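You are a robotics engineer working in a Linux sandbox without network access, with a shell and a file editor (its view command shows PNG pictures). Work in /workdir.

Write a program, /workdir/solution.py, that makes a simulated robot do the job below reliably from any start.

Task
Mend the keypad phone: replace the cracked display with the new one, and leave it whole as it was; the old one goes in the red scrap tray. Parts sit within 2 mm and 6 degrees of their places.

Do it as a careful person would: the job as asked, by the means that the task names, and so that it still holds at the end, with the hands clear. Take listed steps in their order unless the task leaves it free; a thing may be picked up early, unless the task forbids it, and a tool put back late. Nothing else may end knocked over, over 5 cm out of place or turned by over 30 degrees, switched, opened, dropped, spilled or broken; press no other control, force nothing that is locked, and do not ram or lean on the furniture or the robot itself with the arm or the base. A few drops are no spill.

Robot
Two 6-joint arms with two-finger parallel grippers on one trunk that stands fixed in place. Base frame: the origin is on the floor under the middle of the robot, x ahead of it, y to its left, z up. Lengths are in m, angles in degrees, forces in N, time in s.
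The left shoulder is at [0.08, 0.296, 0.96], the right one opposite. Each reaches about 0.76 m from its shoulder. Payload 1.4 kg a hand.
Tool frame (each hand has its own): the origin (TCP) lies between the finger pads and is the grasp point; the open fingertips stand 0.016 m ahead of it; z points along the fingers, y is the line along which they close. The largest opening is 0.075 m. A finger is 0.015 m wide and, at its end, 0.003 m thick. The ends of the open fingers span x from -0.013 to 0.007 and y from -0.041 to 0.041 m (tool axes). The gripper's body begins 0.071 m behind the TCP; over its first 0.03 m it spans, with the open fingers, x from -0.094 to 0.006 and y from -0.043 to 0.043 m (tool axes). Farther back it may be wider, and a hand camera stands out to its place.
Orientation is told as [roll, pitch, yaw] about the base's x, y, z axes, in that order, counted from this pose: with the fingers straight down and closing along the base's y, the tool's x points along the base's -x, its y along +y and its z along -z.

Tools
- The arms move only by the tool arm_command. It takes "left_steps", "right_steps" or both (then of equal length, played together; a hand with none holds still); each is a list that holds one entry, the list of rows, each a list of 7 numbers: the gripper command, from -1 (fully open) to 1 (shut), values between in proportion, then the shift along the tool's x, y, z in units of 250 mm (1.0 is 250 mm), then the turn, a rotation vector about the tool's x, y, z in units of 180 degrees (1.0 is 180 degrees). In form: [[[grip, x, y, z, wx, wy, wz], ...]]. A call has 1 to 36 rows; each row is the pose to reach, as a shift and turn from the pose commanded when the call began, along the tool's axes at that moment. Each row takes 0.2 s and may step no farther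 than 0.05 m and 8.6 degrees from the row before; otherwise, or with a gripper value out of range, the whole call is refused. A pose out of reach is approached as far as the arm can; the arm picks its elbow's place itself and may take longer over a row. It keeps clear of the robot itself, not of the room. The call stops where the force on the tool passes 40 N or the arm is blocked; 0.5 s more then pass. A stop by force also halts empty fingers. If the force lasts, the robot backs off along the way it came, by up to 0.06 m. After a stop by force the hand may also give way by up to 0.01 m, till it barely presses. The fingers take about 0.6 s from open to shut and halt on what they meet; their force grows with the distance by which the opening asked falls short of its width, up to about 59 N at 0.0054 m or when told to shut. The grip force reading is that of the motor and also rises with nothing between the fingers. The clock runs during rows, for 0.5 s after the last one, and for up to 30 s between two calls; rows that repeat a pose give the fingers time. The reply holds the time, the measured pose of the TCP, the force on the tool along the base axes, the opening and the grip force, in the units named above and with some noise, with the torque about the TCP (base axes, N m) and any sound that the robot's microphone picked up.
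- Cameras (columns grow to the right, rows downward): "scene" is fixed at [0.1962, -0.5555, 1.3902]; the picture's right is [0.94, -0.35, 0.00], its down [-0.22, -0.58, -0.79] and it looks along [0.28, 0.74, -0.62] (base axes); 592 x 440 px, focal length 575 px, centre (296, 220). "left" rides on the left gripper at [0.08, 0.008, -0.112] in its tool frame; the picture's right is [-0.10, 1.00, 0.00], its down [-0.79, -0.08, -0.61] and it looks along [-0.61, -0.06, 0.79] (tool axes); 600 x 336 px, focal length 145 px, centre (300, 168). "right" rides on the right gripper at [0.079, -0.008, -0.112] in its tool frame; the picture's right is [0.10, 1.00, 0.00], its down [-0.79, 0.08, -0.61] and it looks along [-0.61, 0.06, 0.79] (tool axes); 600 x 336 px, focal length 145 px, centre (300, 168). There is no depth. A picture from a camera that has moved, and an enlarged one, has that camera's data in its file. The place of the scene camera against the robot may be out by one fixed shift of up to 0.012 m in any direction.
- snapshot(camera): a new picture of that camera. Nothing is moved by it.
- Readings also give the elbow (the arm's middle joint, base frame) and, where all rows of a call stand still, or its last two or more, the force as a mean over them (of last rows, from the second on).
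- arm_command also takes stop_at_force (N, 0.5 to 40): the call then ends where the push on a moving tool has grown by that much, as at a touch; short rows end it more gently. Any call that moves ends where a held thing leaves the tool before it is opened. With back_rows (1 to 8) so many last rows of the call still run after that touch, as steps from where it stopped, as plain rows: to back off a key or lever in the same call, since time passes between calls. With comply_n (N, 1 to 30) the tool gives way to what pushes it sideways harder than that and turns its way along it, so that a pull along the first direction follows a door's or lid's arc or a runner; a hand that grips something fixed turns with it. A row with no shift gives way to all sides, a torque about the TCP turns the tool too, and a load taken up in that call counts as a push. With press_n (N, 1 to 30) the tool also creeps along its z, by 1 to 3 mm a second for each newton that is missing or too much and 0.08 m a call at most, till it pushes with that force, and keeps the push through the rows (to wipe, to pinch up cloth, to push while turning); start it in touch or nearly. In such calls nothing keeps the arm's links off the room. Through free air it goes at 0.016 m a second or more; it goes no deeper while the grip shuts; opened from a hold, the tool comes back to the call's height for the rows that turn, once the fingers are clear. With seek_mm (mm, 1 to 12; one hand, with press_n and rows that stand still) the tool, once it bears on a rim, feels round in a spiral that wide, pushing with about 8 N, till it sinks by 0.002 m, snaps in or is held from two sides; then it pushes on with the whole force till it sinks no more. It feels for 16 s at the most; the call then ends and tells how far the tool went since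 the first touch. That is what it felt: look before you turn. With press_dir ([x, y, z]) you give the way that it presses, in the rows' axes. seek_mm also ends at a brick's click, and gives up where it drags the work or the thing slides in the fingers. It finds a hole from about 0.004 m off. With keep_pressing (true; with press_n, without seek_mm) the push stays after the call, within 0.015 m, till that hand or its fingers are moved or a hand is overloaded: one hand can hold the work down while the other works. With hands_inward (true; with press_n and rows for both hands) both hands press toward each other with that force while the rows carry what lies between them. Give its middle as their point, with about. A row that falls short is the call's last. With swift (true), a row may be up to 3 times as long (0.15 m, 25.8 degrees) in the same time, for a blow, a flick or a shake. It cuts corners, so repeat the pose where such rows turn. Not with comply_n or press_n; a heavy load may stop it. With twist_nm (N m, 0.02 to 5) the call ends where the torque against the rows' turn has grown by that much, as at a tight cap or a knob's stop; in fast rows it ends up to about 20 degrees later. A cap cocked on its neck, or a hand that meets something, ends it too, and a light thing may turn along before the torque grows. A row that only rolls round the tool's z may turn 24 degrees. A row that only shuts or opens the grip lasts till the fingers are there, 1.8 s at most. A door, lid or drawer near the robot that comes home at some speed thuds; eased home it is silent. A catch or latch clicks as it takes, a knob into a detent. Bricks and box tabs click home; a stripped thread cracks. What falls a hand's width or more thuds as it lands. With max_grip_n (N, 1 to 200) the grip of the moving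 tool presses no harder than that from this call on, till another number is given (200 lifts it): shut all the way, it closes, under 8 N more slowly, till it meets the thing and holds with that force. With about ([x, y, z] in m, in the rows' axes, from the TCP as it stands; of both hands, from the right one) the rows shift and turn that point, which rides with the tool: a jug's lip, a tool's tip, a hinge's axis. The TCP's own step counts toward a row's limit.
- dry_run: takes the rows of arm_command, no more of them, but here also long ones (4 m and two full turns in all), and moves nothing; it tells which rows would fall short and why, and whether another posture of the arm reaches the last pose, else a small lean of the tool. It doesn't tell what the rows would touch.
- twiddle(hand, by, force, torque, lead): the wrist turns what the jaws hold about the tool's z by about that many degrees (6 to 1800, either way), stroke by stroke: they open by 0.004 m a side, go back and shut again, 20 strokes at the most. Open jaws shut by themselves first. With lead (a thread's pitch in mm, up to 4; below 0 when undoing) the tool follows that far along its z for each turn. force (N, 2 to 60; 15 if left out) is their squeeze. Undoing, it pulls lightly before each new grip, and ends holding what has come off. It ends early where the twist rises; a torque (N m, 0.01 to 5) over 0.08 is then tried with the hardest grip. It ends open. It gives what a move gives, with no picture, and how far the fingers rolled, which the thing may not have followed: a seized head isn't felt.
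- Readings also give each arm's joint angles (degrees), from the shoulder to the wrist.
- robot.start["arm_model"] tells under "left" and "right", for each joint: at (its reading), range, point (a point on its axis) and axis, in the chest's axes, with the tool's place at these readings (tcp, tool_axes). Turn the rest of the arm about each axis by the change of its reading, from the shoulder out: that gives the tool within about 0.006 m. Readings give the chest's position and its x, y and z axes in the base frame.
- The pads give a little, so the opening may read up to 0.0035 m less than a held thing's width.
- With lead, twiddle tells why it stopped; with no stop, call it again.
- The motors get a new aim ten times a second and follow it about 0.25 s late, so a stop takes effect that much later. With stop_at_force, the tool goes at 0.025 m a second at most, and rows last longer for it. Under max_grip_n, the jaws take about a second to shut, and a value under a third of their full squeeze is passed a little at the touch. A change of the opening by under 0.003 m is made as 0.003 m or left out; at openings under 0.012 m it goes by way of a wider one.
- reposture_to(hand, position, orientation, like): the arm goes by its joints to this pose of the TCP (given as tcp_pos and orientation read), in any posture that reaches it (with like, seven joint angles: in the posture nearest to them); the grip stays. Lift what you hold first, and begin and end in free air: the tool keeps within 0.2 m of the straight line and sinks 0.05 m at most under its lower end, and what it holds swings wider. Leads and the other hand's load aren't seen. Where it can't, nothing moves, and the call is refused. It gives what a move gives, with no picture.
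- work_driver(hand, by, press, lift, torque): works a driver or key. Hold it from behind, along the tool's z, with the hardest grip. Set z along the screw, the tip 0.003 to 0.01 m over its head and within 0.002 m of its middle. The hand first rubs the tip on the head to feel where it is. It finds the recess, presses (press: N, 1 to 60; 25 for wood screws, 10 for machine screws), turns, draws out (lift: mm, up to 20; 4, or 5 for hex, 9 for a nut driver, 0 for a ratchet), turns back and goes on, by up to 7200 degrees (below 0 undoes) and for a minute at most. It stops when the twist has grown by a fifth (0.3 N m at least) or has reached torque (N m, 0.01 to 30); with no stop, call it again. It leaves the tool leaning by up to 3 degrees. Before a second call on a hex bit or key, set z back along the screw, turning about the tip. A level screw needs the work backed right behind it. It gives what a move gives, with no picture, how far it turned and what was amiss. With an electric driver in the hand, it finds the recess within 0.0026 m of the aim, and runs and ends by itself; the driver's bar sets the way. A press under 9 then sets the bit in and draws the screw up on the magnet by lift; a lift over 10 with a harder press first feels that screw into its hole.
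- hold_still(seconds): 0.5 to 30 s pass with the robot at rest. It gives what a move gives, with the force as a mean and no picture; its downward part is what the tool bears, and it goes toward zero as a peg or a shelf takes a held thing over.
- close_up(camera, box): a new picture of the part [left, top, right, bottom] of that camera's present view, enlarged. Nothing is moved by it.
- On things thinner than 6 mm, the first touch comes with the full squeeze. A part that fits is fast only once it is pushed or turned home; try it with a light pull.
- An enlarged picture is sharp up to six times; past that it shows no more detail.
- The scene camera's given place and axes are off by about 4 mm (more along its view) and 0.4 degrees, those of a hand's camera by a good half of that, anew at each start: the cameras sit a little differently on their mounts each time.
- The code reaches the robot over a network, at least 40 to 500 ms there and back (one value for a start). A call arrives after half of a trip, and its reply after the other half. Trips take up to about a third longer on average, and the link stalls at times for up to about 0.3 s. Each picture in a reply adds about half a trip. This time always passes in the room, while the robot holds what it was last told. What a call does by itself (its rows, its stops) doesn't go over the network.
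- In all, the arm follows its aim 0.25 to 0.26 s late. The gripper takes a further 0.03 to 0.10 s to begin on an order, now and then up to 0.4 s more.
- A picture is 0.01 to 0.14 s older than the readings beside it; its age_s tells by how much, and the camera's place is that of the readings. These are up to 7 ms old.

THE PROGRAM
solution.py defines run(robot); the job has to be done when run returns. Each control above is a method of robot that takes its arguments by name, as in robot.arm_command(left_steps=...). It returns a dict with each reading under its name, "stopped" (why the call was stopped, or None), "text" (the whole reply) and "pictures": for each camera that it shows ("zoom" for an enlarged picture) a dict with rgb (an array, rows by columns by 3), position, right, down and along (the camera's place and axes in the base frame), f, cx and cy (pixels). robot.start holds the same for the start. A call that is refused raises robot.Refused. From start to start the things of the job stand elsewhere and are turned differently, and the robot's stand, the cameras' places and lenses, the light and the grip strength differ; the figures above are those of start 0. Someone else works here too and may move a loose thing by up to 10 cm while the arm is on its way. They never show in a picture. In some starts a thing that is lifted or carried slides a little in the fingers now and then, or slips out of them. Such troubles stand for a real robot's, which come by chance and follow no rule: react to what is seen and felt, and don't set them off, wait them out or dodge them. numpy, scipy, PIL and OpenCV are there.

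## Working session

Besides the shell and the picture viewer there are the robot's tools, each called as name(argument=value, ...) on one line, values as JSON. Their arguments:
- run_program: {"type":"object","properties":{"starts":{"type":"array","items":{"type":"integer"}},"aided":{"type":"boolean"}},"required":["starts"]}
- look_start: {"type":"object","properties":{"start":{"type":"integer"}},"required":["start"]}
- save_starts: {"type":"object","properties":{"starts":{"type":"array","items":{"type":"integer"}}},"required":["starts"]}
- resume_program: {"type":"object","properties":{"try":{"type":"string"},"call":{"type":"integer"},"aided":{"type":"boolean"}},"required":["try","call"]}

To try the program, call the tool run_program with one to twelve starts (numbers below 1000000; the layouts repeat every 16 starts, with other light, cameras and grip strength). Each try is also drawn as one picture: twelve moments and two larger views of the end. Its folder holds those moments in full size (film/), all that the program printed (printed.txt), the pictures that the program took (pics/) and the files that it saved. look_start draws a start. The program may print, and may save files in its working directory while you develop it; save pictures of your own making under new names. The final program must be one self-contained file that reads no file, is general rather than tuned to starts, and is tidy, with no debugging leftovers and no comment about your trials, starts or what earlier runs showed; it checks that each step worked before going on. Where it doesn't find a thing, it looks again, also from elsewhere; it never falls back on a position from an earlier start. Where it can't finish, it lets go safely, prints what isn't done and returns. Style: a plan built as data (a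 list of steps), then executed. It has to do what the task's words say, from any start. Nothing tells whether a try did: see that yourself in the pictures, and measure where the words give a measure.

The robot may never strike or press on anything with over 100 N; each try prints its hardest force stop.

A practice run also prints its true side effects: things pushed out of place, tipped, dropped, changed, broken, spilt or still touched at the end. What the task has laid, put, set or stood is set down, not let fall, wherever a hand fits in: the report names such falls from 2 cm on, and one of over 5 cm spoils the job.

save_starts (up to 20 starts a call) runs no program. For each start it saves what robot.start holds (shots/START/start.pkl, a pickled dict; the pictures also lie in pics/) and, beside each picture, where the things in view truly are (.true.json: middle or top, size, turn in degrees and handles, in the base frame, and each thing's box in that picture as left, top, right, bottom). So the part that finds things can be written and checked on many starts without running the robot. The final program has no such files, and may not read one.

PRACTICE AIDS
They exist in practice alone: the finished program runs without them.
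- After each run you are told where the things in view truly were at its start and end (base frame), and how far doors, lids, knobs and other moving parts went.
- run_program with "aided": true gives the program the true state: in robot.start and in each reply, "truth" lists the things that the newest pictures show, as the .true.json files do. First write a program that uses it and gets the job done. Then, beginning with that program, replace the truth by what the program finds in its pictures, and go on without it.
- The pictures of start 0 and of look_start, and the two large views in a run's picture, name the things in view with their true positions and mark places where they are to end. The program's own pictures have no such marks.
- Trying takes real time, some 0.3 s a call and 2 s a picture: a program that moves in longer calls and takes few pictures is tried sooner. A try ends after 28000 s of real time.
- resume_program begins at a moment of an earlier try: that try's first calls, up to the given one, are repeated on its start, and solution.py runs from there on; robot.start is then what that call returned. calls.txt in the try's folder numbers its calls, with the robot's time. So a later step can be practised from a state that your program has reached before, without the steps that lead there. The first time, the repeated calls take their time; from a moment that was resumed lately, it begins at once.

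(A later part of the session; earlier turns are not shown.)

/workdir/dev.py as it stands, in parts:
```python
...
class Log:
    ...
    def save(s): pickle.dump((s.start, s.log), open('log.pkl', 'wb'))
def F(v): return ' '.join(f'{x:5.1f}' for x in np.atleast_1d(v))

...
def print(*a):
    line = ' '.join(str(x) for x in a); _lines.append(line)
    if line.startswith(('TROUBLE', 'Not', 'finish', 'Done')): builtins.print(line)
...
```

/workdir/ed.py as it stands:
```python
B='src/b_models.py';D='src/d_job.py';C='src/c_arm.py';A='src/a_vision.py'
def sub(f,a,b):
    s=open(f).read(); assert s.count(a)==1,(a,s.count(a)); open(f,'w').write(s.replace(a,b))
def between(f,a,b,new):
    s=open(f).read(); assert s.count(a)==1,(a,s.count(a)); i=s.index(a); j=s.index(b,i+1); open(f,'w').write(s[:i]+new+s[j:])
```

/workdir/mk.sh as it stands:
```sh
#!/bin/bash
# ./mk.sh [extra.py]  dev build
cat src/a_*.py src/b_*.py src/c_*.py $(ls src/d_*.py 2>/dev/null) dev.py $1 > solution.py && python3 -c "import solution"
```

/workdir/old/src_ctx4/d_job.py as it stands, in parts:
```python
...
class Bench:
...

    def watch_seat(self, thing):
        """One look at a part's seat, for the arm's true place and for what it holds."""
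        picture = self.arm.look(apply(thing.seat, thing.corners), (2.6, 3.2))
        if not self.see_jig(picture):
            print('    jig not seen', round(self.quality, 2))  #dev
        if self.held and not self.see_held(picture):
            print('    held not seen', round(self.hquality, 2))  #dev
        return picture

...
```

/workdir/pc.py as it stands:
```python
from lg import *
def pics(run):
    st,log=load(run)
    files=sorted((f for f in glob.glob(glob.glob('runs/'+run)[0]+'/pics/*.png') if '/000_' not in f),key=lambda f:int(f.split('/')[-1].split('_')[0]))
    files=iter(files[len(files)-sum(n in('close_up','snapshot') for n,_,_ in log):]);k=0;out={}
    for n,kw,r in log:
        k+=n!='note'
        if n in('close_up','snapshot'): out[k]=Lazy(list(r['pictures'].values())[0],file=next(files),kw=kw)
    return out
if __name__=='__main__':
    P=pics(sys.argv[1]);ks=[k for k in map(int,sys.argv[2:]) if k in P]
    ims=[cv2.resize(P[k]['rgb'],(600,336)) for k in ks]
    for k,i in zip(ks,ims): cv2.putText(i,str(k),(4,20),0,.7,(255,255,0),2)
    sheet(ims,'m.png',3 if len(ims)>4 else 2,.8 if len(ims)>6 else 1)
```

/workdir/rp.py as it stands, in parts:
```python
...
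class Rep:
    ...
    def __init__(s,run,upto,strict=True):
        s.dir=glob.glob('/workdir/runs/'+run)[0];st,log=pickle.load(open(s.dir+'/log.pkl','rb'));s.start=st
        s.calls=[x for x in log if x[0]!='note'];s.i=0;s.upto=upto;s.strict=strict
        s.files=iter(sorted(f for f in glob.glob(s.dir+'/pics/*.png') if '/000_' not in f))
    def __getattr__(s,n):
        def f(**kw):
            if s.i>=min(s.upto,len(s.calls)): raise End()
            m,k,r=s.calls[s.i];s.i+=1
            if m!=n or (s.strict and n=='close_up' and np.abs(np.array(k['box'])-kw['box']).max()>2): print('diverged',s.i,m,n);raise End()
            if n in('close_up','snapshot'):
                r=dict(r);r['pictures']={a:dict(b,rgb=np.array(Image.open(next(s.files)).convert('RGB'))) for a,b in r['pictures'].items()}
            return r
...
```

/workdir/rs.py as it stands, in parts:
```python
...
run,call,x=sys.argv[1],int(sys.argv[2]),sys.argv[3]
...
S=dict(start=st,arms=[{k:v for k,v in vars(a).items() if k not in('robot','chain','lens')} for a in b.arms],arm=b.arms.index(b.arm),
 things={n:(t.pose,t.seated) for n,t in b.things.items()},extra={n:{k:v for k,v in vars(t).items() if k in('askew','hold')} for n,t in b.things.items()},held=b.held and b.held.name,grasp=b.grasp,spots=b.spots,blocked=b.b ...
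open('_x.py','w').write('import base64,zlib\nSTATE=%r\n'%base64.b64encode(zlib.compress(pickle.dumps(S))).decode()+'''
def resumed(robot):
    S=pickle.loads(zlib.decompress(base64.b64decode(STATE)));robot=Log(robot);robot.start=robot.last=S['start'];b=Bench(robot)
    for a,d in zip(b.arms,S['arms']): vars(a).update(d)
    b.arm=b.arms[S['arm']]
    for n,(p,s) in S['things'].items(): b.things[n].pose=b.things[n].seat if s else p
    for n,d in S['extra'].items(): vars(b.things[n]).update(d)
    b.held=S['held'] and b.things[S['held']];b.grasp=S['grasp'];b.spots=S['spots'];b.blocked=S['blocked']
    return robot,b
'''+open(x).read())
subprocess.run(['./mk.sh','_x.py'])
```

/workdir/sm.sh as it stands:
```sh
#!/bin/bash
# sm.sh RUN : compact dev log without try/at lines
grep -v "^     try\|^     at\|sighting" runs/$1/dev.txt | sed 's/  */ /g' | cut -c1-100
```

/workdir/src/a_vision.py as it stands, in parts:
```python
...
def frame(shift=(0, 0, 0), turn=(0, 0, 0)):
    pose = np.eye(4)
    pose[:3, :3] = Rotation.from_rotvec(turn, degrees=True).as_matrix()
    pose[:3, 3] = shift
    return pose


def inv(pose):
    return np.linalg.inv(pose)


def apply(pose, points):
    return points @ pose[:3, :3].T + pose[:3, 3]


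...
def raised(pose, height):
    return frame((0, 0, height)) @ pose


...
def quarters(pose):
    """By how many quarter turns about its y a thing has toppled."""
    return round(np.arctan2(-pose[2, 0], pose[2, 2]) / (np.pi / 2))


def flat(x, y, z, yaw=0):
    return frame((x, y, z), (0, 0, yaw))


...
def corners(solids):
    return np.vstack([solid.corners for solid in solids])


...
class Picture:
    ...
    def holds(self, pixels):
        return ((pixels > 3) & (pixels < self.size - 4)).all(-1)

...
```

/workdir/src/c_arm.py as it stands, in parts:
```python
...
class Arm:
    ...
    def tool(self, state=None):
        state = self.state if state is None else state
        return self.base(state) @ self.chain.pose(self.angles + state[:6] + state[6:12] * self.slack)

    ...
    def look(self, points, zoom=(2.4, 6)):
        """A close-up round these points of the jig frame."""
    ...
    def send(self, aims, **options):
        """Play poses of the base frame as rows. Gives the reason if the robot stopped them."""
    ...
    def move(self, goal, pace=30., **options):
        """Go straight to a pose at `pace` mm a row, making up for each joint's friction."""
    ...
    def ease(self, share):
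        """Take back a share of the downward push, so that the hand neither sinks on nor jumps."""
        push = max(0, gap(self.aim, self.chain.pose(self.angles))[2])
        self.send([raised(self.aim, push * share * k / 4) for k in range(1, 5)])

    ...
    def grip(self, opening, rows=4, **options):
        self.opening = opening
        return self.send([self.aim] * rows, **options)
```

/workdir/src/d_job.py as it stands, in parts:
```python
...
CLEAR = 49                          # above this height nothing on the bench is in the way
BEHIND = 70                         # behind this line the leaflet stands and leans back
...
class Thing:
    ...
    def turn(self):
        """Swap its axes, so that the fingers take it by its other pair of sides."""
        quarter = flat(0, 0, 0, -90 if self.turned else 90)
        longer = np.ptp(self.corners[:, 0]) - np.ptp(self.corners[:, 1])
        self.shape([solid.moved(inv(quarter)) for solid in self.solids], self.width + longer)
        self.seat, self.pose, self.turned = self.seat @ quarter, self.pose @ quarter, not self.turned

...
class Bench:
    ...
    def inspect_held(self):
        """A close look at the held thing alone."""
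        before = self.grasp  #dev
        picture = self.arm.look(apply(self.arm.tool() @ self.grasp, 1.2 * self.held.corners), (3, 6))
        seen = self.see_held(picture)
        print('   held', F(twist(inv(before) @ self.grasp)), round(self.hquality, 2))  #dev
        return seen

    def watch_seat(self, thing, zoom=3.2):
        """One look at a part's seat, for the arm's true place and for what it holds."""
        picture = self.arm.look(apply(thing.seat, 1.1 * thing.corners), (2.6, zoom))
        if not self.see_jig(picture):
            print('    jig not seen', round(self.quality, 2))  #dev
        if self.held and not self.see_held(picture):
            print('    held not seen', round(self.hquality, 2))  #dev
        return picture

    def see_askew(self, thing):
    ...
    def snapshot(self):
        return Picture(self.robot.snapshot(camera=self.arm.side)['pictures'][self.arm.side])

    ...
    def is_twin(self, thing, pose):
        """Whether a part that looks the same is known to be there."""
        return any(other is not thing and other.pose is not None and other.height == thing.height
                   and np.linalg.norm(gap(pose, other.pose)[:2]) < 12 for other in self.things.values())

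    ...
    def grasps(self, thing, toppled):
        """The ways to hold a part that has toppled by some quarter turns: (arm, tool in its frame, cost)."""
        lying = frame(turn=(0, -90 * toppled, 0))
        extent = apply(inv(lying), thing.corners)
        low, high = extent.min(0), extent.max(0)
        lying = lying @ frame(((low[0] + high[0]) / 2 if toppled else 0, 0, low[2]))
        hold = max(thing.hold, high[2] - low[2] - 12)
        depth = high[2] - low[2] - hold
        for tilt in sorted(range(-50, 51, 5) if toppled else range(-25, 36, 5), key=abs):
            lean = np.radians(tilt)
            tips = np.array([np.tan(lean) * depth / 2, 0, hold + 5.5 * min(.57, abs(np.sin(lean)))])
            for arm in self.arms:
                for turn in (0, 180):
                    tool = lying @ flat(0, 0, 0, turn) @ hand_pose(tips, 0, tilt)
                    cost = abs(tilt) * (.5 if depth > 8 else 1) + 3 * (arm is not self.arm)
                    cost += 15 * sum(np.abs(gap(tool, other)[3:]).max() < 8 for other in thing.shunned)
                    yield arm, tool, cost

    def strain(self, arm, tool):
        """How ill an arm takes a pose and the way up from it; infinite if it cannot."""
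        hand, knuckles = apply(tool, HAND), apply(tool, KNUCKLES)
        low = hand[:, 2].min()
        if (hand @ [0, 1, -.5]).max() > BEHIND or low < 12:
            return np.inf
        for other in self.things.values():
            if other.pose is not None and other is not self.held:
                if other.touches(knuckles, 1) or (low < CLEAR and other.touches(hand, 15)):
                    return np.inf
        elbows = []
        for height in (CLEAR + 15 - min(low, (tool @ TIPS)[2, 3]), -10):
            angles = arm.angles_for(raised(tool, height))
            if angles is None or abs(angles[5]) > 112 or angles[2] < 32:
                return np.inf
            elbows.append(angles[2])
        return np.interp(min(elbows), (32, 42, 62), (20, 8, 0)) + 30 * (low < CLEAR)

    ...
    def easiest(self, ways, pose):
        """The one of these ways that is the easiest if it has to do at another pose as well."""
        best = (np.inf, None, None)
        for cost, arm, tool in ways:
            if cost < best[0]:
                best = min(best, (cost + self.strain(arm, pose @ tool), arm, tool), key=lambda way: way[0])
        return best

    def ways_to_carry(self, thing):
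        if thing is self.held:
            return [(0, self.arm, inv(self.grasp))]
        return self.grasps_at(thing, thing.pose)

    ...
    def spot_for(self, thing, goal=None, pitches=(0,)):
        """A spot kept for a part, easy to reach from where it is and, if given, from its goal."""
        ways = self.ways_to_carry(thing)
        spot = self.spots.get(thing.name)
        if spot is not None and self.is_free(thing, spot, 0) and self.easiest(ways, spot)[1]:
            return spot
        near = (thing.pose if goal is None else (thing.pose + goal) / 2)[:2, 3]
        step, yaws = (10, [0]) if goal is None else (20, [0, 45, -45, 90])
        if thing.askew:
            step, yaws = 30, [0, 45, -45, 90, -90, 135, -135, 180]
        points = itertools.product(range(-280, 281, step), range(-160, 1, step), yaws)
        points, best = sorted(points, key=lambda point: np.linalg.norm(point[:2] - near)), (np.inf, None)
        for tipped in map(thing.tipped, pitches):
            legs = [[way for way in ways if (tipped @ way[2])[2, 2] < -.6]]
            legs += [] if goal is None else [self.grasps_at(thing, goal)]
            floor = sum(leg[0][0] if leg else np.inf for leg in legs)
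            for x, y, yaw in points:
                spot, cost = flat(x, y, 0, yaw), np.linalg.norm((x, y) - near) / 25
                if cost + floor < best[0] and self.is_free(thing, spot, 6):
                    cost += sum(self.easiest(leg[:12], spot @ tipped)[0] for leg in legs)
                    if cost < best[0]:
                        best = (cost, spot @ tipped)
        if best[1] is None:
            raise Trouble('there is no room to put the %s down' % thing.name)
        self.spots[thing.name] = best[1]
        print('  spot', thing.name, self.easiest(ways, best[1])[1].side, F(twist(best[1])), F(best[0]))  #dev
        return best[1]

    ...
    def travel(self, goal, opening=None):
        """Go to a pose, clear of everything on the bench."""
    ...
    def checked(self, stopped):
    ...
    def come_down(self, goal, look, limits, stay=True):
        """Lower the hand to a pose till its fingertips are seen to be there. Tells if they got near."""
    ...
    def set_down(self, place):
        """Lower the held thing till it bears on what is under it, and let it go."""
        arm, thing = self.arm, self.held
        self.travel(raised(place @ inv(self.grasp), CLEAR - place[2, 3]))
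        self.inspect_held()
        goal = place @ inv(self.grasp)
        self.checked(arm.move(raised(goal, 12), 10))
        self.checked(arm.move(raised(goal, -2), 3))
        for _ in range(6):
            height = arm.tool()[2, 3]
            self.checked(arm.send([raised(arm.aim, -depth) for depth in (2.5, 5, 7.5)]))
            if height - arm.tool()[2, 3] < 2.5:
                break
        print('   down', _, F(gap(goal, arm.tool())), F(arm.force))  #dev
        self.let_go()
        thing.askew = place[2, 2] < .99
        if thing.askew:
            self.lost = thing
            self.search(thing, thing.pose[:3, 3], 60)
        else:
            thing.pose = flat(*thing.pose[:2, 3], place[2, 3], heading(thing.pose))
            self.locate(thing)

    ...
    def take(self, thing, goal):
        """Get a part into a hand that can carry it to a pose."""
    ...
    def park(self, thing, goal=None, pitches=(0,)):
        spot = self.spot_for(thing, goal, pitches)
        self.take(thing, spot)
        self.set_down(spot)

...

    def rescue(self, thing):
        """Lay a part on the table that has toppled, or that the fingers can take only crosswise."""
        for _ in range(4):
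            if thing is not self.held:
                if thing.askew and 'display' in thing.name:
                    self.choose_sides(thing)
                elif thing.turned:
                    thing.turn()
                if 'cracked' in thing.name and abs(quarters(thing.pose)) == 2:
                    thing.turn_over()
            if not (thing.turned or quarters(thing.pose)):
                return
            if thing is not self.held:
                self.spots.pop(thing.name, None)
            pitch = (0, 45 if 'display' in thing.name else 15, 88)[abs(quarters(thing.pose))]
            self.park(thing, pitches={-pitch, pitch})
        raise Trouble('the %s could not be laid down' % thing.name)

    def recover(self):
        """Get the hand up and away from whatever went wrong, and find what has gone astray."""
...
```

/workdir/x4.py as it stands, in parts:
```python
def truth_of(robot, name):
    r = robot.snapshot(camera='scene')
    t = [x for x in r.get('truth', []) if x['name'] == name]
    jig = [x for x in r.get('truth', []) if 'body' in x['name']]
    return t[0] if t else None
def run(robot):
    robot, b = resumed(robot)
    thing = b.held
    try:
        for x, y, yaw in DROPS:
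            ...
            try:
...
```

resume_program(try="039_start111", call=226, aided=true)

```text
start 111: the program ran to its end; ended at 830 s after 257 calls; force stops 1, the hardest at 42 N; side effects: kp display is still touched; picture: runs/044_start111/film.png
truly, at the start (base frame, m): new display middle [0.344, 0.105, 0.755], turned -117.0 degrees; keypad middle [0.45, -0.04, 0.775], turned -90.0 degrees; keypad phone body middle [0.45, -0.015, 0.766], turned -90.0 degrees; steel retainer middle [0.45, 0.004, 0.772], turned -90.0 degrees; blue front cover middle [0.45, -0.015, 0.774], turned -90.0 degrees; yellow guard middle [0.45, 0.038, 0.773], turned -90.0 degrees; yellow guard middle [0.45, -0.068, 0.773], turned -90.0 degrees; cracked display middle [0.45, 0.009, 0.771], turned -90.0 degrees; red scrap tray inside top [0.47, -0.315, 0.744], turned -90.0 degrees; display rest board middle [0.344, 0.105, 0.746], turned -121.0 degrees; red scrap tray middle [0.47, -0.315, 0.751], turned -90.0 degrees; phone repair leaflet middle [0.635, -0.012, 0.873], turned -87.0 degrees
truly, at the end (base frame, m): new display middle [0.361, 0.281, 0.794], turned -45.0 degrees; keypad middle [0.36, -0.134, 0.745], turned -90.0 degrees; keypad phone body middle [0.45, -0.015, 0.766], turned -90.0 degrees; steel retainer middle [0.452, 0.109, 0.743], turned -90.0 degrees; blue front cover middle [0.349, -0.036, 0.744], turned -90.0 degrees; yellow guard middle [0.451, 0.194, 0.747], turned -90.0 degrees; yellow guard middle [0.449, -0.134, 0.747], turned -90.0 degrees; cracked display middle [0.471, -0.316, 0.746], turned -90.0 degrees; red scrap tray inside top [0.47, -0.315, 0.744], turned -90.0 degrees; display rest board middle [0.344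, 0.105, 0.746], turned -121.0 degrees; red scrap tray middle [0.47, -0.315, 0.751], turned -90.0 degrees; aluminium plunger middle [0.346, -0.641, 0.781], turned -90.0 degrees; aluminium plunger middle [0.402, -0.641, 0.781], turned -90.0 degrees; green cartridge middle [0.458, -0.641, 0.789], turned -90.0 degrees; aluminium plunger middle [0.346, -0.693, 0.781], turned -90.0 degrees; aluminium plunger middle [0.402, -0.693, 0.781], turned -90.0 degrees
TROUBLE 187 the new display was not where it had been
TROUBLE 213 the new display was not where it had been
TROUBLE 254 the arm was stopped
TROUBLE 257 there is no room to put the new display down
```

```bash
cd /workdir && ./sm.sh 044_start111 | grep -v "not seen new" | sed 's/np.float64//g' | tail -n +12 | head -120
```

```text
 grip 32.1 -0.3 0.3 0.7 0.0 -0.0 0.1
 pull -0.9 11 
 held -0.4 0.1 0.0 0.0 -0.2 -0.2 0.82
DROP -75 -30 20 44
TRUTH -55.0 -54.0 7.0 1.0 17.0
 strewn -54.5 -52.5 1.8 15.7 -0.3 0.7 0.93 115 -3.4
 found new display -54.5 -52.5 1.8 15.7 -0.3 0.7 True
 sides {False: (37.15519033559758), True: (0.0)}
 spot new display left -220.0 -70.0 0.0 0.0 0.0 90.0 6.7
 carry new display left 0.0 0.0 0.0 0.0
 askew -31.0 -52.8 -24.4 16.8 -0.2 0.9 0.86 0.0
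 askew -31.1 -52.9 -24.1 16.9 -0.3 0.9 0.85 0.0
 askew -31.2 -52.7 -24.2 16.9 -0.4 0.8 0.84 0.0
 grip 37.4 -0.7 -1.4 -1.2 -0.4 0.4 0.1
 pull -2.6 21 
 held -0.3 0.1 0.2 0.1 -0.3 -0.3 0.87
 held -0.1 0.0 0.1 -0.1 0.1 -0.1 0.98
 down 0 -0.4 -1.7 -3.2 -0.3 -0.1 -0.0 -2.0 1.1 7.4
 carry new display left 0.0 0.0 0.0 6.8
 grip 32.2 0.2 0.0 -0.4 -0.2 -0.0 -0.2
 pull -1.6 16 
 held 0.3 0.1 -0.2 0.0 0.1 0.1 0.99
DROP -30 -33 0 107
TRUTH -35.0 -78.0 11.0 5.0 175.0
 strewn -39.9 -66.6 23.8 71.8 65.6 -59.3 0.74 29 2.4
 strewn -36.6 -66.9 19.7 85.5 -5.2 9.7 0.6 28 0.3
 strewn -14.9 -27.4 34.8 -126.9 124.6 10.4 0.51 24 -0.6
 strewn -14.9 -27.4 34.8 -121.4 -123.6 -2.8 0.51 24 -0.6
 strewn -33.9 -77.5 11.7 8.8 -176.8 3.9 0.95 54 -3.5
 found new display -33.9 -77.5 11.7 177.2 8.8 -4.6 True
 sides {False: (0.0), True: (11.976727561541338)}
 spot new display left -201.7 -100.0 19.0 0.0 88.0 0.0 122.1
 carry new display left 163.1 0.0 -76.1 114.6
 askew -8.1 -76.7 -17.6 175.5 8.4 -0.7 0.95 0.0
 askew -7.1 -76.5 -16.8 175.4 8.4 -0.3 0.93 0.0
 askew -6.7 -76.6 -16.5 175.2 8.4 -0.2 0.81 0.0
 askew -6.9 -76.6 -16.5 175.1 8.5 -0.2 0.8 0.0
 askew -6.9 -76.5 -16.4 175.1 8.6 -0.3 0.73 0.0
 askew -6.9 -76.5 -16.4 175.1 8.5 -0.3 0.8 0.0
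 grip 32.1 0.2 -0.8 -0.3 -0.2 0.1 -0.1
 pull -2.6 16 
 held -0.3 -0.0 -0.0 0.3 -0.1 0.0 0.85
 held wide 0.57
 held -0.4 -0.1 4.2 0.1 -11.8 0.0 0.88
 down 0 0.7 -0.6 -3.8 -0.3 -0.5 0.0 -1.3 1.6 7.1
 strewn -187.6 -96.2 5.7 -12.9 -6.3 -1.2 0.5 63 -0.1
 strewn -187.6 -96.2 5.7 -9.9 20.1 177.4 0.5 63 -0.1
 strewn -187.6 -96.2 5.7 -12.9 -6.3 -1.2 0.5 63 -0.1
 strewn -187.6 -96.2 5.7 -9.9 20.1 177.4 0.5 63 -0.1
 strewn -187.6 -96.3 5.9 -13.0 -6.2 -1.2 0.5 63 0.1
 strewn -187.6 -96.3 5.9 -9.7 20.2 177.4 0.5 63 0.1
 strewn -187.7 -96.4 6.5 -13.4 -6.0 -1.1 0.5 63 0.7
 strewn -187.7 -96.4 6.5 -9.3 20.8 177.4 0.5 63 0.7
 strewn -188.1 -95.1 10.5 1.8 172.7 -19.5 0.95 63 -0.1
 found new display -188.1 -95.1 10.5 166.9 -1.8 9.1 True
 sides {False: (0.0), True: (0.0)}
 spot new display right -220.0 -111.7 19.0 -67.8 -67.8 -70.2 118.5
 carry new display right 0.0 130.0 0.0 116.6
 askew -167.3 -98.3 -18.1 175.9 -0.5 8.9 0.8 0.0
 askew -156.2 -98.0 -17.6 175.9 -23.2 9.1 0.01 0.0
TROUBLE 187 the new display was not where it had been
 strewn -276.9 -92.1 8.8 -6.1 6.8 13.7 0.52 65 4.9
 strewn -276.9 -92.1 8.8 -9.8 -8.8 -165.8 0.52 65 4.9
 strewn -154.9 -109.5 6.9 -87.5 156.5 -1.1 0.69 43 -10.9
 strewn -154.9 -109.5 6.9 156.5 87.5 1.1 0.69 43 -10.9
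 strewn -148.9 -107.4 15.7 53.3 -89.5 -102.0 0.68 26 -6.0
 strewn -288.3 -88.8 5.1 179.2 13.9 0.5 1.0 64 -0.1
 found new display -288.3 -88.8 5.1 179.2 13.9 0.5 True
 sides {False: (3.0), True: (3.0)}
 spot new display left -261.7 -100.0 19.0 0.0 88.0 0.0 113.6
 carry new display left 163.1 0.0 -76.1 113.0
 askew -272.4 -93.5 -26.5 -178.0 -17.1 -8.3 0.67 0.0
 askew -272.6 -94.5 -28.2 179.0 17.3 5.2 0.79 0.0
 askew -259.8 -97.3 -26.6 179.1 -6.5 7.2 0.32 0.0
TROUBLE 213 the new display was not where it had been
 strewn -287.5 -88.3 0.3 -8.6 -2.2 8.3 0.53 78 -2.7
 strewn -287.4 -88.3 0.3 -8.5 -2.2 8.3 0.53 78 -2.7
 strewn -287.5 -88.3 0.3 3.2 -12.8 -171.2 0.53 78 -2.7
 strewn -287.4 -88.3 0.3 3.3 -12.8 -171.2 0.53 78 -2.7
 strewn -287.5 -88.3 0.4 -8.6 -2.2 8.3 0.53 78 -2.6
 strewn -287.5 -88.3 0.4 3.2 -13.0 -171.2 0.53 78 -2.6
 strewn -287.5 -88.3 0.3 3.3 -12.9 -171.2 0.53 78 -2.7
 strewn -287.5 -88.3 0.3 -8.6 -2.2 8.3 0.53 78 -2.7
 strewn -287.5 -88.5 0.6 -8.9 -2.2 8.3 0.53 79 -2.5
 strewn -287.5 -88.5 0.6 3.4 -13.3 -171.1 0.53 79 -2.5
 strewn -287.7 -87.6 5.2 -12.8 176.8 -13.2 1.0 78 -2.7
 found new display -287.7 -87.6 5.2 171.0 12.4 3.3 True
 sides {False: (18.74220174315269), True: (0.0)}
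 spot new display left -291.3 -88.7 16.5 -34.4 -83.1 -35.6 110.6
 carry new display left 0.0 130.0 0.0 110.0
 askew -263.3 -81.6 -24.4 172.0 14.7 0.4 0.86 0.0
 askew -262.8 -81.4 -23.7 172.1 14.4 0.8 0.84 0.0
 askew -262.7 -81.3 -23.6 172.2 14.0 1.1 0.83 0.0
 askew -262.6 -81.5 -23.7 172.2 13.5 1.1 0.83 0.0
 grip 37.0 -1.4 -0.6 -0.6 -0.2 0.4 0.4
 pull -2.9 11 
 held wide 0.65
 held 2.9 0.0 1.4 0.1 -7.3 0.0 0.91
 held 0.4 0.1 0.0 0.1 -0.1 0.0 0.95
 stopped: stopped in row 10 (left hand): the force on the tool passed its limit at 42 N (the reading
TROUBLE 254 the arm was stopped
TROUBLE 257 there is no room to put the new display down
```

```bash
cd /workdir && python3 lg.py 044_start111 246 257; python3 pc.py 044_start111 147 149 155 252
```

```text
246 arm_ l 6 | [0.3582, 0.271, 0.8189] [-1.2, -45.8, 11.1] [-0.7, 0.5, -4.4] 0.037  
247 arm_ l 3 | [0.3555, 0.2682, 0.8067] [-1.2, -44.6, 10.5] [-0.9, 0.6, -0.3] 0.037  
249 arm_ l 3 | [0.3572, 0.2667, 0.8173] [-1.9, -45.3, 10.7] [-1.0, 0.8, -2.2] 0.037  
250 arm_ l 26 | [0.3432, 0.2633, 0.8168] [3.8, 50.2, -132.2] [-0.5, -0.1, 0.3] 0.037  
251 arm_ l 3 | [0.343, 0.2627, 0.797] [4.1, 50.4, -131.9] [-1.0, 1.1, 2.7] 0.037  
253 arm_ l 4 | [0.3435, 0.2622, 0.7838] [4.3, 51.7, -132.0] [-5.1, 2.1, 13.0] 0.037  
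254 arm_ l 10 | [0.3427, 0.2621, 0.788] [4.9, 53.5, -131.6] [-0.7, -0.9, 0.1] 0.037  stopped in row 10 (left hand): the force on the tool passed its limit at 42 N (t
255 repo l 0 | [0.3426, 0.2617, 0.788] [4.7, 53.5, -131.8] [0.0, 1.3, 0.6] 0.037  
256 arm_ l 5 | [0.3441, 0.2612, 0.8264] [5.2, 53.5, -131.3] [0.4, -0.8, -3.6] 0.037  
257 arm_ l 3 | [0.3424, 0.2636, 0.8021] [4.7, 53.5, -131.4] [-1.2, -0.3, 3.8] 0.037  
```

View /workdir/runs/044_start111/film.png

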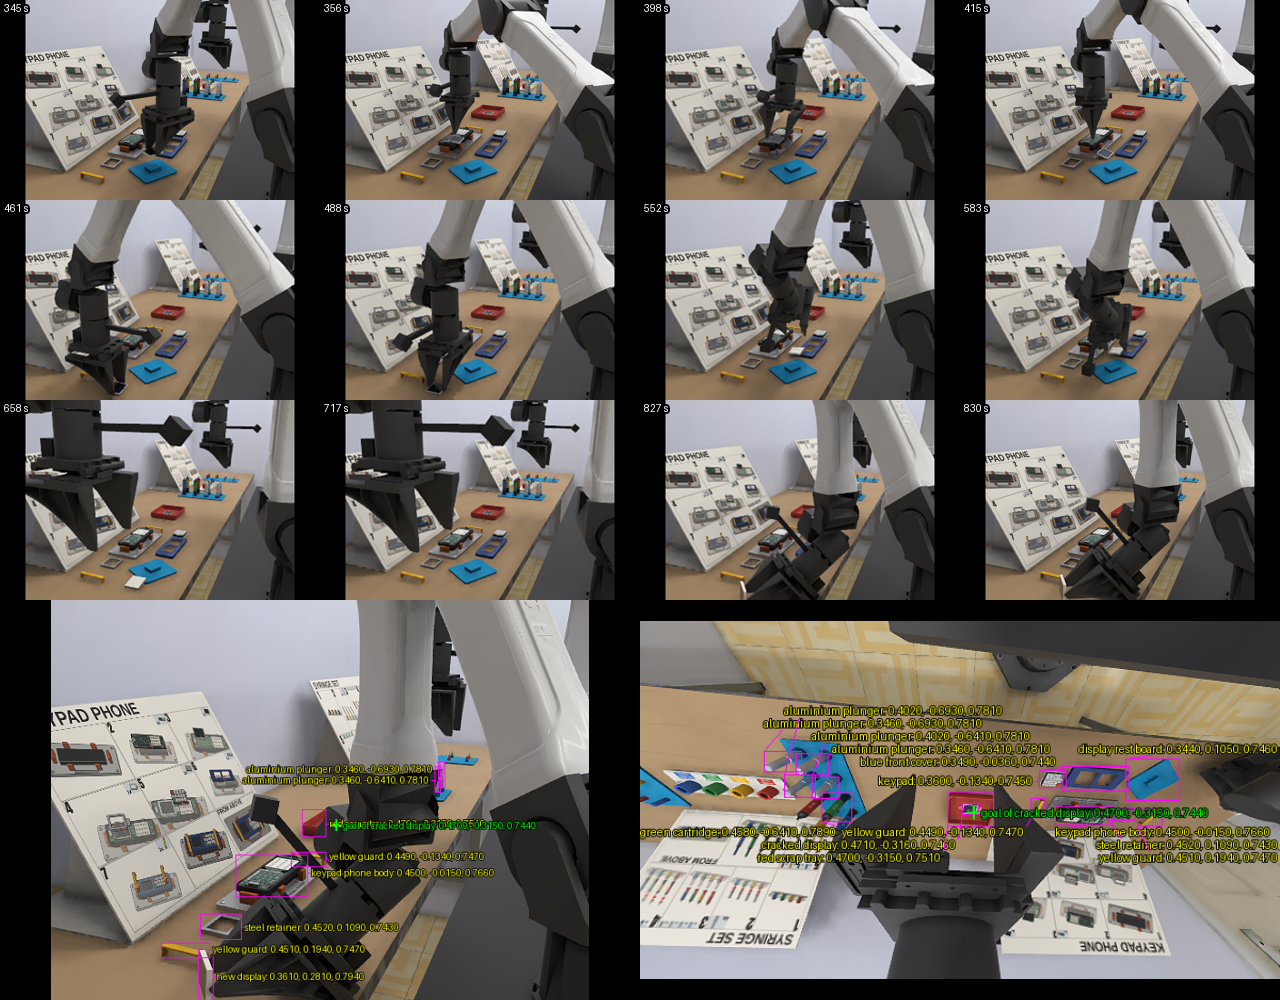

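```bash
cd /workdir && python3 - <<'E'
from ed import *
sub(D,"range(-50, 51, 5) if toppled","range(-35, 41, 5) if toppled")
sub(D,"> BEHIND or low < 12:","> BEHIND or low < 30:")
sub(D,"(tipped @ way[2])[2, 2] < -.6]]","(tipped @ way[2])[2, 2] < -.75]]")
sub(D,"""            pitch = (0, 45 if 'display' in thing.name else 15, 88)[abs(quarters(thing.pose))]
            self.park(thing, pitches={-pitch, pitch})
""","""            if abs(quarters(thing.pose)) == 2:
                self.prop_up(thing)
            else:
                pitch = quarters(thing.pose) * (50 if 'display' in thing.name else 20)
                self.park(thing, pitches={-pitch, pitch})
""")
sub(D,"""    def rescue(self, thing):
""",'''    def prop_up(self, thing):
        """Lean a part that lies on its face steeply on an end block of the jig."""
        foot = frame((thing.corners[:, 0].max(), 0, -thing.height))
        places = [flat(0, 0, 0, end) @ frame((77.2, 0, 8), (0, -106, 0)) @ foot for end in (0, 180)]
        ways = self.ways_to_carry(thing)
        place = min(places, key=lambda place: self.easiest(ways, place)[0])
        self.take(thing, place)
        self.set_down(place)

    def rescue(self, thing):
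''')
sub(D,"""        goal = place @ inv(self.grasp)
        self.checked(arm.move(raised(goal, 12), 10))
        self.checked(arm.move(raised(goal, -2), 3))
""","""        self.checked(arm.move(raised(place @ inv(self.grasp), 20 if quarters(place) else 12), 10))
        if place[2, 2] < 0:
            self.watch_jig(place, thing)
            self.come_down(lambda: raised(place @ inv(self.grasp), 10), lambda: self.watch_jig(place, thing),
                           (1, 2, 2, 2, 2, 2), stay=False)
        goal = place @ inv(self.grasp)
        self.checked(arm.move(raised(goal, -2), 3))
""")
sub(D,"""    def watch_seat(self, thing, zoom=3.2):
        \"\"\"One look at a part's seat, for the arm's true place and for what it holds.\"\"\"
        picture = self.arm.look(apply(thing.seat, 1.1 * thing.corners), (2.6, zoom))
""","""    def watch_seat(self, thing):
        self.watch_jig(thing.seat, thing)

    def watch_jig(self, place, thing):
        \"\"\"One look at a part's place on the jig, for the arm's true place and for what it holds.\"\"\"
        picture = self.arm.look(apply(place, 1.1 * thing.corners), (2.6, 3.2))
""")
sub(D,"""            print('    held not seen', round(self.hquality, 2))  #dev
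        return picture
""","""            print('    held not seen', round(self.hquality, 2))  #dev
""")
E
grep -n "for _ in range(4)" src/d_job.py; (echo "PX,PY=.45,-.015;DROPS=[(-36,-16,5),(-75,-30,20),(-30,-33,0),(-72,0,0),(-20,-50,0),(-60,-36,0),(-80,-20,40)]"; cat x4.py) > x5.py; python3 rs.py 039_start111 226 x5.py
```

```text
718:        for _ in range(4):
replayed 226
```

resume_program(try="039_start111", call=226, aided=true)

```text
start 111: the program ran to its end; ended at 657 s after 178 calls; force stops 0; side effects: none; picture: runs/045_start111/film.png
truly, at the start (base frame, m): new display middle [0.344, 0.105, 0.755], turned -117.0 degrees; keypad middle [0.45, -0.04, 0.775], turned -90.0 degrees; keypad phone body middle [0.45, -0.015, 0.766], turned -90.0 degrees; steel retainer middle [0.45, 0.004, 0.772], turned -90.0 degrees; blue front cover middle [0.45, -0.015, 0.774], turned -90.0 degrees; yellow guard middle [0.45, 0.038, 0.773], turned -90.0 degrees; yellow guard middle [0.45, -0.068, 0.773], turned -90.0 degrees; cracked display middle [0.45, 0.009, 0.771], turned -90.0 degrees; red scrap tray inside top [0.47, -0.315, 0.744], turned -90.0 degrees; display rest board middle [0.344, 0.105, 0.746], turned -121.0 degrees; red scrap tray middle [0.47, -0.315, 0.751], turned -90.0 degrees; phone repair leaflet middle [0.635, -0.012, 0.873], turned -87.0 degrees
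truly, at the end (base frame, m): new display middle [0.449, 0.08, 0.748], turned 176.0 degrees; keypad middle [0.36, -0.134, 0.745], turned -90.0 degrees; keypad phone body middle [0.45, -0.015, 0.766], turned -90.0 degrees; steel retainer middle [0.452, 0.114, 0.743], turned -91.0 degrees; blue front cover middle [0.347, -0.035, 0.744], turned -89.0 degrees; yellow guard middle [0.451, 0.194, 0.747], turned -90.0 degrees; yellow guard middle [0.449, -0.134, 0.747], turned -90.0 degrees; cracked display middle [0.471, -0.316, 0.746], turned -90.0 degrees; red scrap tray inside top [0.47, -0.315, 0.744], turned -90.0 degrees; display rest board middle [0.344, 0.105, 0.746], turned -121.0 degrees; phone repair leaflet middle [0.635, -0.012, 0.873], turned -87.0 degrees; red scrap tray middle [0.47, -0.315, 0.751], turned -90.0 degrees; aluminium plunger middle [0.346, -0.641, 0.781], turned -90.0 degrees; aluminium plunger middle [0.402, -0.641, 0.781], turned -90.0 degrees; green cartridge middle [0.458, -0.641, 0.789], turned -90.0 degrees; aluminium plunger middle [0.346, -0.693, 0.781], turned -90.0 degrees
TROUBLE 75 the fingers missed the new display
TROUBLE 175 the new display is out of reach
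TROUBLE 176 the new display is out of reach
TROUBLE 177 the new display is out of reach
TROUBLE 178 the new display is out of reach
```

```bash
cd /workdir && ./sm.sh 045_start111 | grep -v "not seen new\|strewn.* 0\.[56][0-9]* " | sed 's/np.float64//g' | sed -n '/DROP -30 -33/,$p' | head -130
```

```text
DROP -30 -33 0 111
TRUTH -34.0 -69.0 8.0 178.0 162.0
 strewn -33.1 -67.7 7.7 -2.7 -178.0 25.9 0.9 44 -4.7
 found new display -33.1 -67.7 7.7 163.5 -2.5 -0.1 True
 sides {False: (144.60181617752824), True: (20.0)}
 carry new display left 0.0 145.0 0.0 65.0
 askew -9.5 -67.8 -18.8 162.0 -2.5 0.7 0.98 0.0
 askew -9.6 -67.9 -18.7 161.9 -2.7 0.7 0.98 0.0
 askew -9.7 -67.6 -18.8 161.9 -2.7 0.7 0.97 0.0
 grip 37.0 -0.4 -0.9 -0.2 -0.2 -0.0 0.3
 pull -2.0 21 
 held -0.2 0.1 -0.1 -0.5 -0.1 0.3 1.0
 held 0.2 0.0 1.2 0.0 1.7 -0.0 0.76
 down 0 1.1 -1.2 -0.7 -0.5 -1.0 -0.0 -3.3 2.7 5.1
 strewn -133.7 -9.6 43.2 124.9 -128.3 1.4 0.72 42 30.8
 strewn -133.7 -9.6 43.2 128.3 124.9 -1.5 0.72 42 30.8
 found new display -140.0 2.1 8.4 179.7 -2.5 0.5 True
 sides {True: (12.26910197637153), False: (11.911020362067575)}
TROUBLE 175 the new display is out of reach
 sides {False: (11.911020362067575), True: (12.26910197637153)}
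TROUBLE 176 the new display is out of reach
 sides {False: (11.911020362067575), True: (12.26910197637153)}
TROUBLE 177 the new display is out of reach
 sides {False: (11.911020362067575), True: (12.26910197637153)}
TROUBLE 178 the new display is out of reach
```

```bash
cd /workdir && python3 lg.py 045_start111 140 160 | cut -c1-120; python3 -c "
from pc import *
P=pics('045_start111');print([k for k in P if k>135])"; sed -n '/DROP -30 -33/,$p' runs/045_start111/dev.txt | grep -A8 "held .* 0.76"
```

```text
140 arm_ l 2 | [0.3706, 0.0094, 0.775] [-2.3, -17.9, -0.7] [1.7, -1.3, -1.5] 0.037  
141 arm_ l 2 | [0.37, 0.0103, 0.7781] [-2.0, -17.8, -0.7] [-1.1, 1.8, -2.0] 0.037  
142 arm_ l 5 | [0.37, 0.0105, 0.8209] [-2.2, -17.9, -0.7] [1.3, -2.2, -1.9] 0.037  
143 arm_ l 3 | [0.3765, 0.0048, 0.8217] [-3.4, -19.3, -0.2] [-0.5, 2.1, 1.4] 0.037  
144 arm_ l 3 | [0.3758, 0.0072, 0.8079] [-2.8, -19.2, -0.6] [-0.8, 0.6, 0.9] 0.037  
146 arm_ l 3 | [0.3763, 0.0063, 0.8215] [-2.9, -19.6, -0.6] [1.8, -1.7, -1.7] 0.037  
147 arm_ l 21 | [0.4487, 0.0703, 0.8201] [-2.3, 39.4, 89.6] [0.4, -0.3, 0.6] 0.037  
148 arm_ l 3 | [0.4496, 0.0712, 0.8046] [-2.1, 39.3, 89.9] [0.1, -0.2, 1.7] 0.037  
150 arm_ l 3 | [0.4499, 0.0697, 0.8037] [-2.6, 38.0, 89.2] [-0.3, 0.1, -1.3] 0.037  
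152 arm_ l 8 | [0.4474, 0.0687, 0.7892] [-2.6, 37.6, 89.2] [0.1, 0.5, 1.5] 0.037  
154 arm_ l 3 | [0.4482, 0.0667, 0.7983] [-3.0, 37.7, 88.8] [0.3, 0.3, -1.5] 0.037  
155 arm_ l 6 | [0.4492, 0.0661, 0.7895] [-3.2, 37.6, 88.5] [-2.4, 1.0, 0.0] 0.037  
157 arm_ l 3 | [0.4491, 0.0689, 0.7974] [-3.2, 37.6, 88.7] [3.0, -1.4, -1.7] 0.037  
158 arm_ l 5 | [0.447, 0.0698, 0.7868] [-2.5, 37.4, 89.3] [1.0, -0.3, -0.1] 0.037  
160 arm_ l 6 | [0.4476, 0.0693, 0.7795] [-2.6, 37.7, 89.3] [-3.0, 0.1, 2.2] 0.037  
[136, 145, 149, 151, 153, 156, 159, 166, 167, 168, 169, 170, 171, 172, 173, 174, 175]
   held   0.2   0.0   1.2   0.0   1.7  -0.0 0.76
     try  -0.9  -0.1   0.2  -0.1  -0.2   0.2
     at   -1.3   0.5   0.6  -0.1  -0.1   0.2 0.62
     try   1.1   1.9   0.5   0.4  -0.1  -0.0
     at    1.1   2.0   0.6   0.4  -0.1  -0.0 0.63
     try   0.1  -1.4  -1.7  -0.1   0.1  -0.1
     at   -0.1  -1.6  -2.0  -0.2   0.2  -0.1 0.61
   down 0   1.1  -1.2  -0.7  -0.5  -1.0  -0.0  -3.3   2.7   5.1
     strewn -100.3 -12.9  48.2 -124.0 126.8 -11.5 0.67 47  33.7
```

```bash
cd /workdir && python3 pc.py 045_start111 149 159 167 168; ls runs/045_start111/film/ | head -20; python3 lg.py 045_start111 160 166 | cut -c1-120
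```

```text
00_345s.png
01_356s.png
02_399s.png
03_399s.png
04_420s.png
05_442s.png
06_492s.png
07_520s.png
08_520s.png
09_564s.png
10_653s.png
11_657s.png
160 arm_ l 6 | [0.4476, 0.0693, 0.7795] [-2.6, 37.7, 89.3] [-3.0, 0.1, 2.2] 0.037  
161 arm_ l 3 | [0.4473, 0.0683, 0.7785] [-2.1, 38.8, 89.5] [-3.3, 2.7, 5.1] 0.037  
162 arm_ l 4 | [0.4477, 0.0682, 0.7792] [-2.2, 38.8, 89.5] [-2.3, 0.3, 1.1] 0.037  
163 arm_ l 4 | [0.4475, 0.0686, 0.7786] [-2.0, 38.8, 89.6] [-1.6, 0.9, 1.9] 0.056  
164 arm_ l 7 | [0.4488, 0.0691, 0.8038] [-2.7, 38.5, 89.2] [-0.3, 0.2, -2.5] 0.056  
165 arm_ l 24 | [0.4318, 0.049, 0.9186] [0.3, -7.8, -31.4] [-3.0, 2.4, -1.2] 0.075  
```

View /workdir/m.png

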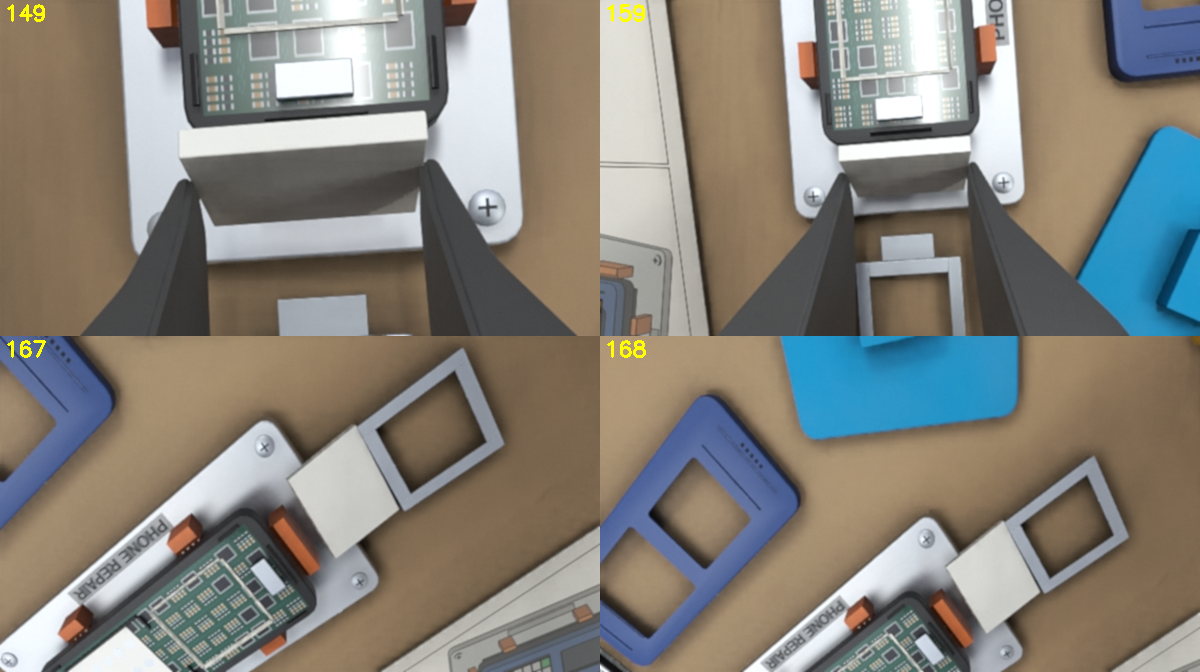

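```bash
cd /workdir && python3 - <<'E'
from ed import *
sub('rp.py',"""        s.files=iter(sorted(f for f in glob.glob(s.dir+'/pics/*.png') if '/000_' not in f))
""","""        files=sorted((f for f in glob.glob(s.dir+'/pics/*.png') if '/000_' not in f),key=lambda f:int(f.split('/')[-1].split('_')[0]))
        s.files=iter(files[len(files)-sum(n in('close_up','snapshot') for n,_,_ in s.calls):])
""")
sub('rs.py',"if k in('askew','hold')}","if k not in('pose','name')}")
sub('rs.py',"""    for n,(p,s) in S['things'].items(): b.things[n].pose=b.things[n].seat if s else p
    for n,d in S['extra'].items(): vars(b.things[n]).update(d)
""","""    for n,d in S['extra'].items():
        if d.get('turned'): b.things[n].pose=np.eye(4);b.things[n].turn()
        vars(b.things[n]).update({k:d[k] for k in('askew','hold','refusals') if k in d})
    for n,(p,s) in S['things'].items(): b.things[n].pose=b.things[n].seat if s else p
""")
sub('rs.py',"if k not in('pose','name')}","if k in('askew','hold','refusals','turned')}")
E
sed -n '1,3p;380,392p' runs/045_start111/calls.txt | cut -c1-100
cat > x6.py <<'E'
def run(robot):
    robot, b = resumed(robot)
    arm=b.arm;thing=b.held
    def tr(tag):
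        r=robot.snapshot(camera='scene');t=[x for x in r['truth'] if x['name']==thing.name]
        print(tag,robot.last['clock'],t and F([(-.015 - t[0]['centre'][1]) * 1000, (t[0]['centre'][0] - .45) * 1000, t[0]['centre'][2] * 1000 - 740, t[0]['yaw'] + 90, t[0]['tilt']]))
    try:
        tr('before');arm.ease(.6);tr('eased');arm.grip(thing.width+3,rows=2);tr('open3');arm.grip(thing.opening,rows=2);tr('open')
        for k in range(3): robot.hold_still(seconds=2);tr('wait')
    finally: robot.save()
E
python3 rs.py 045_start111 161 x6.py
```

```text
1 2.4 s arm_command
2 4.7 s arm_command
3 4.9 s snapshot
380 599.5 s arm_command
381 601.3 s arm_command
382 601.5 s close_up
383 603.1 s arm_command
384 604.8 s arm_command
385 605.1 s close_up
386 607.4 s arm_command
387 608.6 s arm_command
388 610.1 s arm_command
389 611.8 s arm_command
390 613.9 s arm_command
391 619.5 s arm_command
392 619.7 s close_up
TROUBLE 75 the fingers missed the new display
replayed 161
```

resume_program(try="045_start111", call=387, aided=true)

```text
start 111: the program ran to its end; ended at 623 s after 13 calls; force stops 0; side effects: none; picture: runs/046_start111/film.png
truly, at the start (base frame, m): new display middle [0.344, 0.105, 0.755], turned -117.0 degrees; keypad middle [0.45, -0.04, 0.775], turned -90.0 degrees; keypad phone body middle [0.45, -0.015, 0.766], turned -90.0 degrees; steel retainer middle [0.45, 0.004, 0.772], turned -90.0 degrees; blue front cover middle [0.45, -0.015, 0.774], turned -90.0 degrees; yellow guard middle [0.45, 0.038, 0.773], turned -90.0 degrees; yellow guard middle [0.45, -0.068, 0.773], turned -90.0 degrees; cracked display middle [0.45, 0.009, 0.771], turned -90.0 degrees; red scrap tray inside top [0.47, -0.315, 0.744], turned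 -90.0 degrees; display rest board middle [0.344, 0.105, 0.746], turned -121.0 degrees; red scrap tray middle [0.47, -0.315, 0.751], turned -90.0 degrees; phone repair leaflet middle [0.635, -0.012, 0.873], turned -87.0 degrees
truly, at the end (base frame, m): new display middle [0.396, 0.035, 0.748], turned 156.0 degrees; keypad middle [0.36, -0.134, 0.745], turned -90.0 degrees; keypad phone body middle [0.45, -0.015, 0.766], turned -90.0 degrees; steel retainer middle [0.452, 0.109, 0.743], turned -90.0 degrees; blue front cover middle [0.348, -0.036, 0.744], turned -89.0 degrees; yellow guard middle [0.451, 0.194, 0.747], turned -90.0 degrees; yellow guard middle [0.449, -0.134, 0.747], turned -90.0 degrees; cracked display middle [0.471, -0.316, 0.746], turned -90.0 degrees; red scrap tray inside top [0.47, -0.315, 0.744], turned -90.0 degrees; display rest board middle [0.344, 0.105, 0.746], turned -121.0 degrees; phone repair leaflet middle [0.635, -0.012, 0.873], turned -87.0 degrees; red scrap tray middle [0.47, -0.315, 0.751], turned -90.0 degrees; aluminium plunger middle [0.346, -0.641, 0.781], turned -90.0 degrees; aluminium plunger middle [0.402, -0.641, 0.781], turned -90.0 degrees; green cartridge middle [0.458, -0.641, 0.789], turned -90.0 degrees; aluminium plunger middle [0.346, -0.693, 0.781], turned -90.0 degrees
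```

```bash
cd /workdir && cat runs/046_start111/dev.txt
```

```text
before 0.0 -50.0 -54.0   8.0 246.0  14.0
eased 610.8 -50.0 -54.0   8.0 246.0  14.0
open3 612.3 -50.0 -54.0   8.0 246.0  14.0
open 614.2 -50.0 -54.0   8.0 246.0  14.0
wait 617.1 -50.0 -54.0   8.0 246.0  14.0
wait 620.0 -50.0 -54.0   8.0 246.0  14.0
wait 622.9 -50.0 -54.0   8.0 246.0  14.0
```

```bash
cd /workdir && python3 - <<'E'
from ed import *
sub(D,"""        \"\"\"Whether a part that looks the same is known to be there.\"\"\"
        return any(other is not thing and other.pose is not None and other.height == thing.height
                   and np.linalg.norm""","""        \"\"\"Whether another part, which might be taken for this one, is known to be there.\"\"\"
        return any(other is not thing and other.pose is not None and other.width and thing.width
                   and np.linalg.norm""")
E
cat > x6.py <<'E'
def run(robot):
    robot, b = resumed(robot)
    thing=b.held
    def tr(tag):
        r=robot.snapshot(camera='scene');t=[x for x in r['truth'] if x['name']==thing.name]
        print(tag,robot.last['clock'],t and F([(-.015 - t[0]['centre'][1]) * 1000, (t[0]['centre'][0] - .45) * 1000, t[0]['centre'][2] * 1000 - 740, t[0]['yaw'] + 90, t[0]['tilt']]))
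    def sure(f):
        for attempt in range(4):
            try:
                if attempt: b.recover()
                return f()
            except (Trouble, robot.Refused) as t: print('TROUBLE', robot.n, t)
    def lean(slant,d):
        foot=frame((19,0,0))
        places=[flat(0,0,0,end)@frame((72.5+d,0,8),(0,slant,0))@frame((-19,0,0)) for end in (0,180)]
        places=[flat(0,0,0,end)@frame((72.5+d,0,8),(0,slant,0))@frame((-19,0,0)) for end in (0,180)]
        ways=b.ways_to_carry(thing);place=min(places,key=lambda p:b.easiest(ways,p)[0])
        b.take(thing,place);arm=b.arm
        b.travel(raised(place @ inv(b.grasp), CLEAR - place[2, 3]));b.inspect_held()
        arm.move(raised(place @ inv(b.grasp), 20), 10);b.watch_jig(place, thing)
        b.come_down(lambda: raised(place @ inv(b.grasp), 10), lambda: b.watch_jig(place, thing),(1, 2, 2, 2, 2, 2), stay=False)
        arm.move(raised(place @ inv(b.grasp), -2), 3);arm.send([raised(arm.aim, -depth) for depth in (2.5, 5, 7.5)])
        tr('before');arm.ease(.6);tr('eased');arm.grip(thing.opening,rows=3);tr('open')
        for k in range(2): robot.hold_still(seconds=3);tr('wait')
        thing.pose,b.held,thing.askew,b.lost=arm.tool()@b.grasp,None,True,thing
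        arm.move(raised(arm.tool(), 25), 6);tr('lifted')
    try:
        sure(lambda:b.park(thing))
        for slant,d in((74,4.7),(80,3.5)):
            print('LEAN',slant);sure(lambda:lean(slant,d));sure(b.recover);tr('recovered')
            if thing.askew: sure(lambda:b.park(thing))
    finally: robot.save()
E
python3 rs.py 039_start111 226 x6.py
```

```text
replayed 226
```

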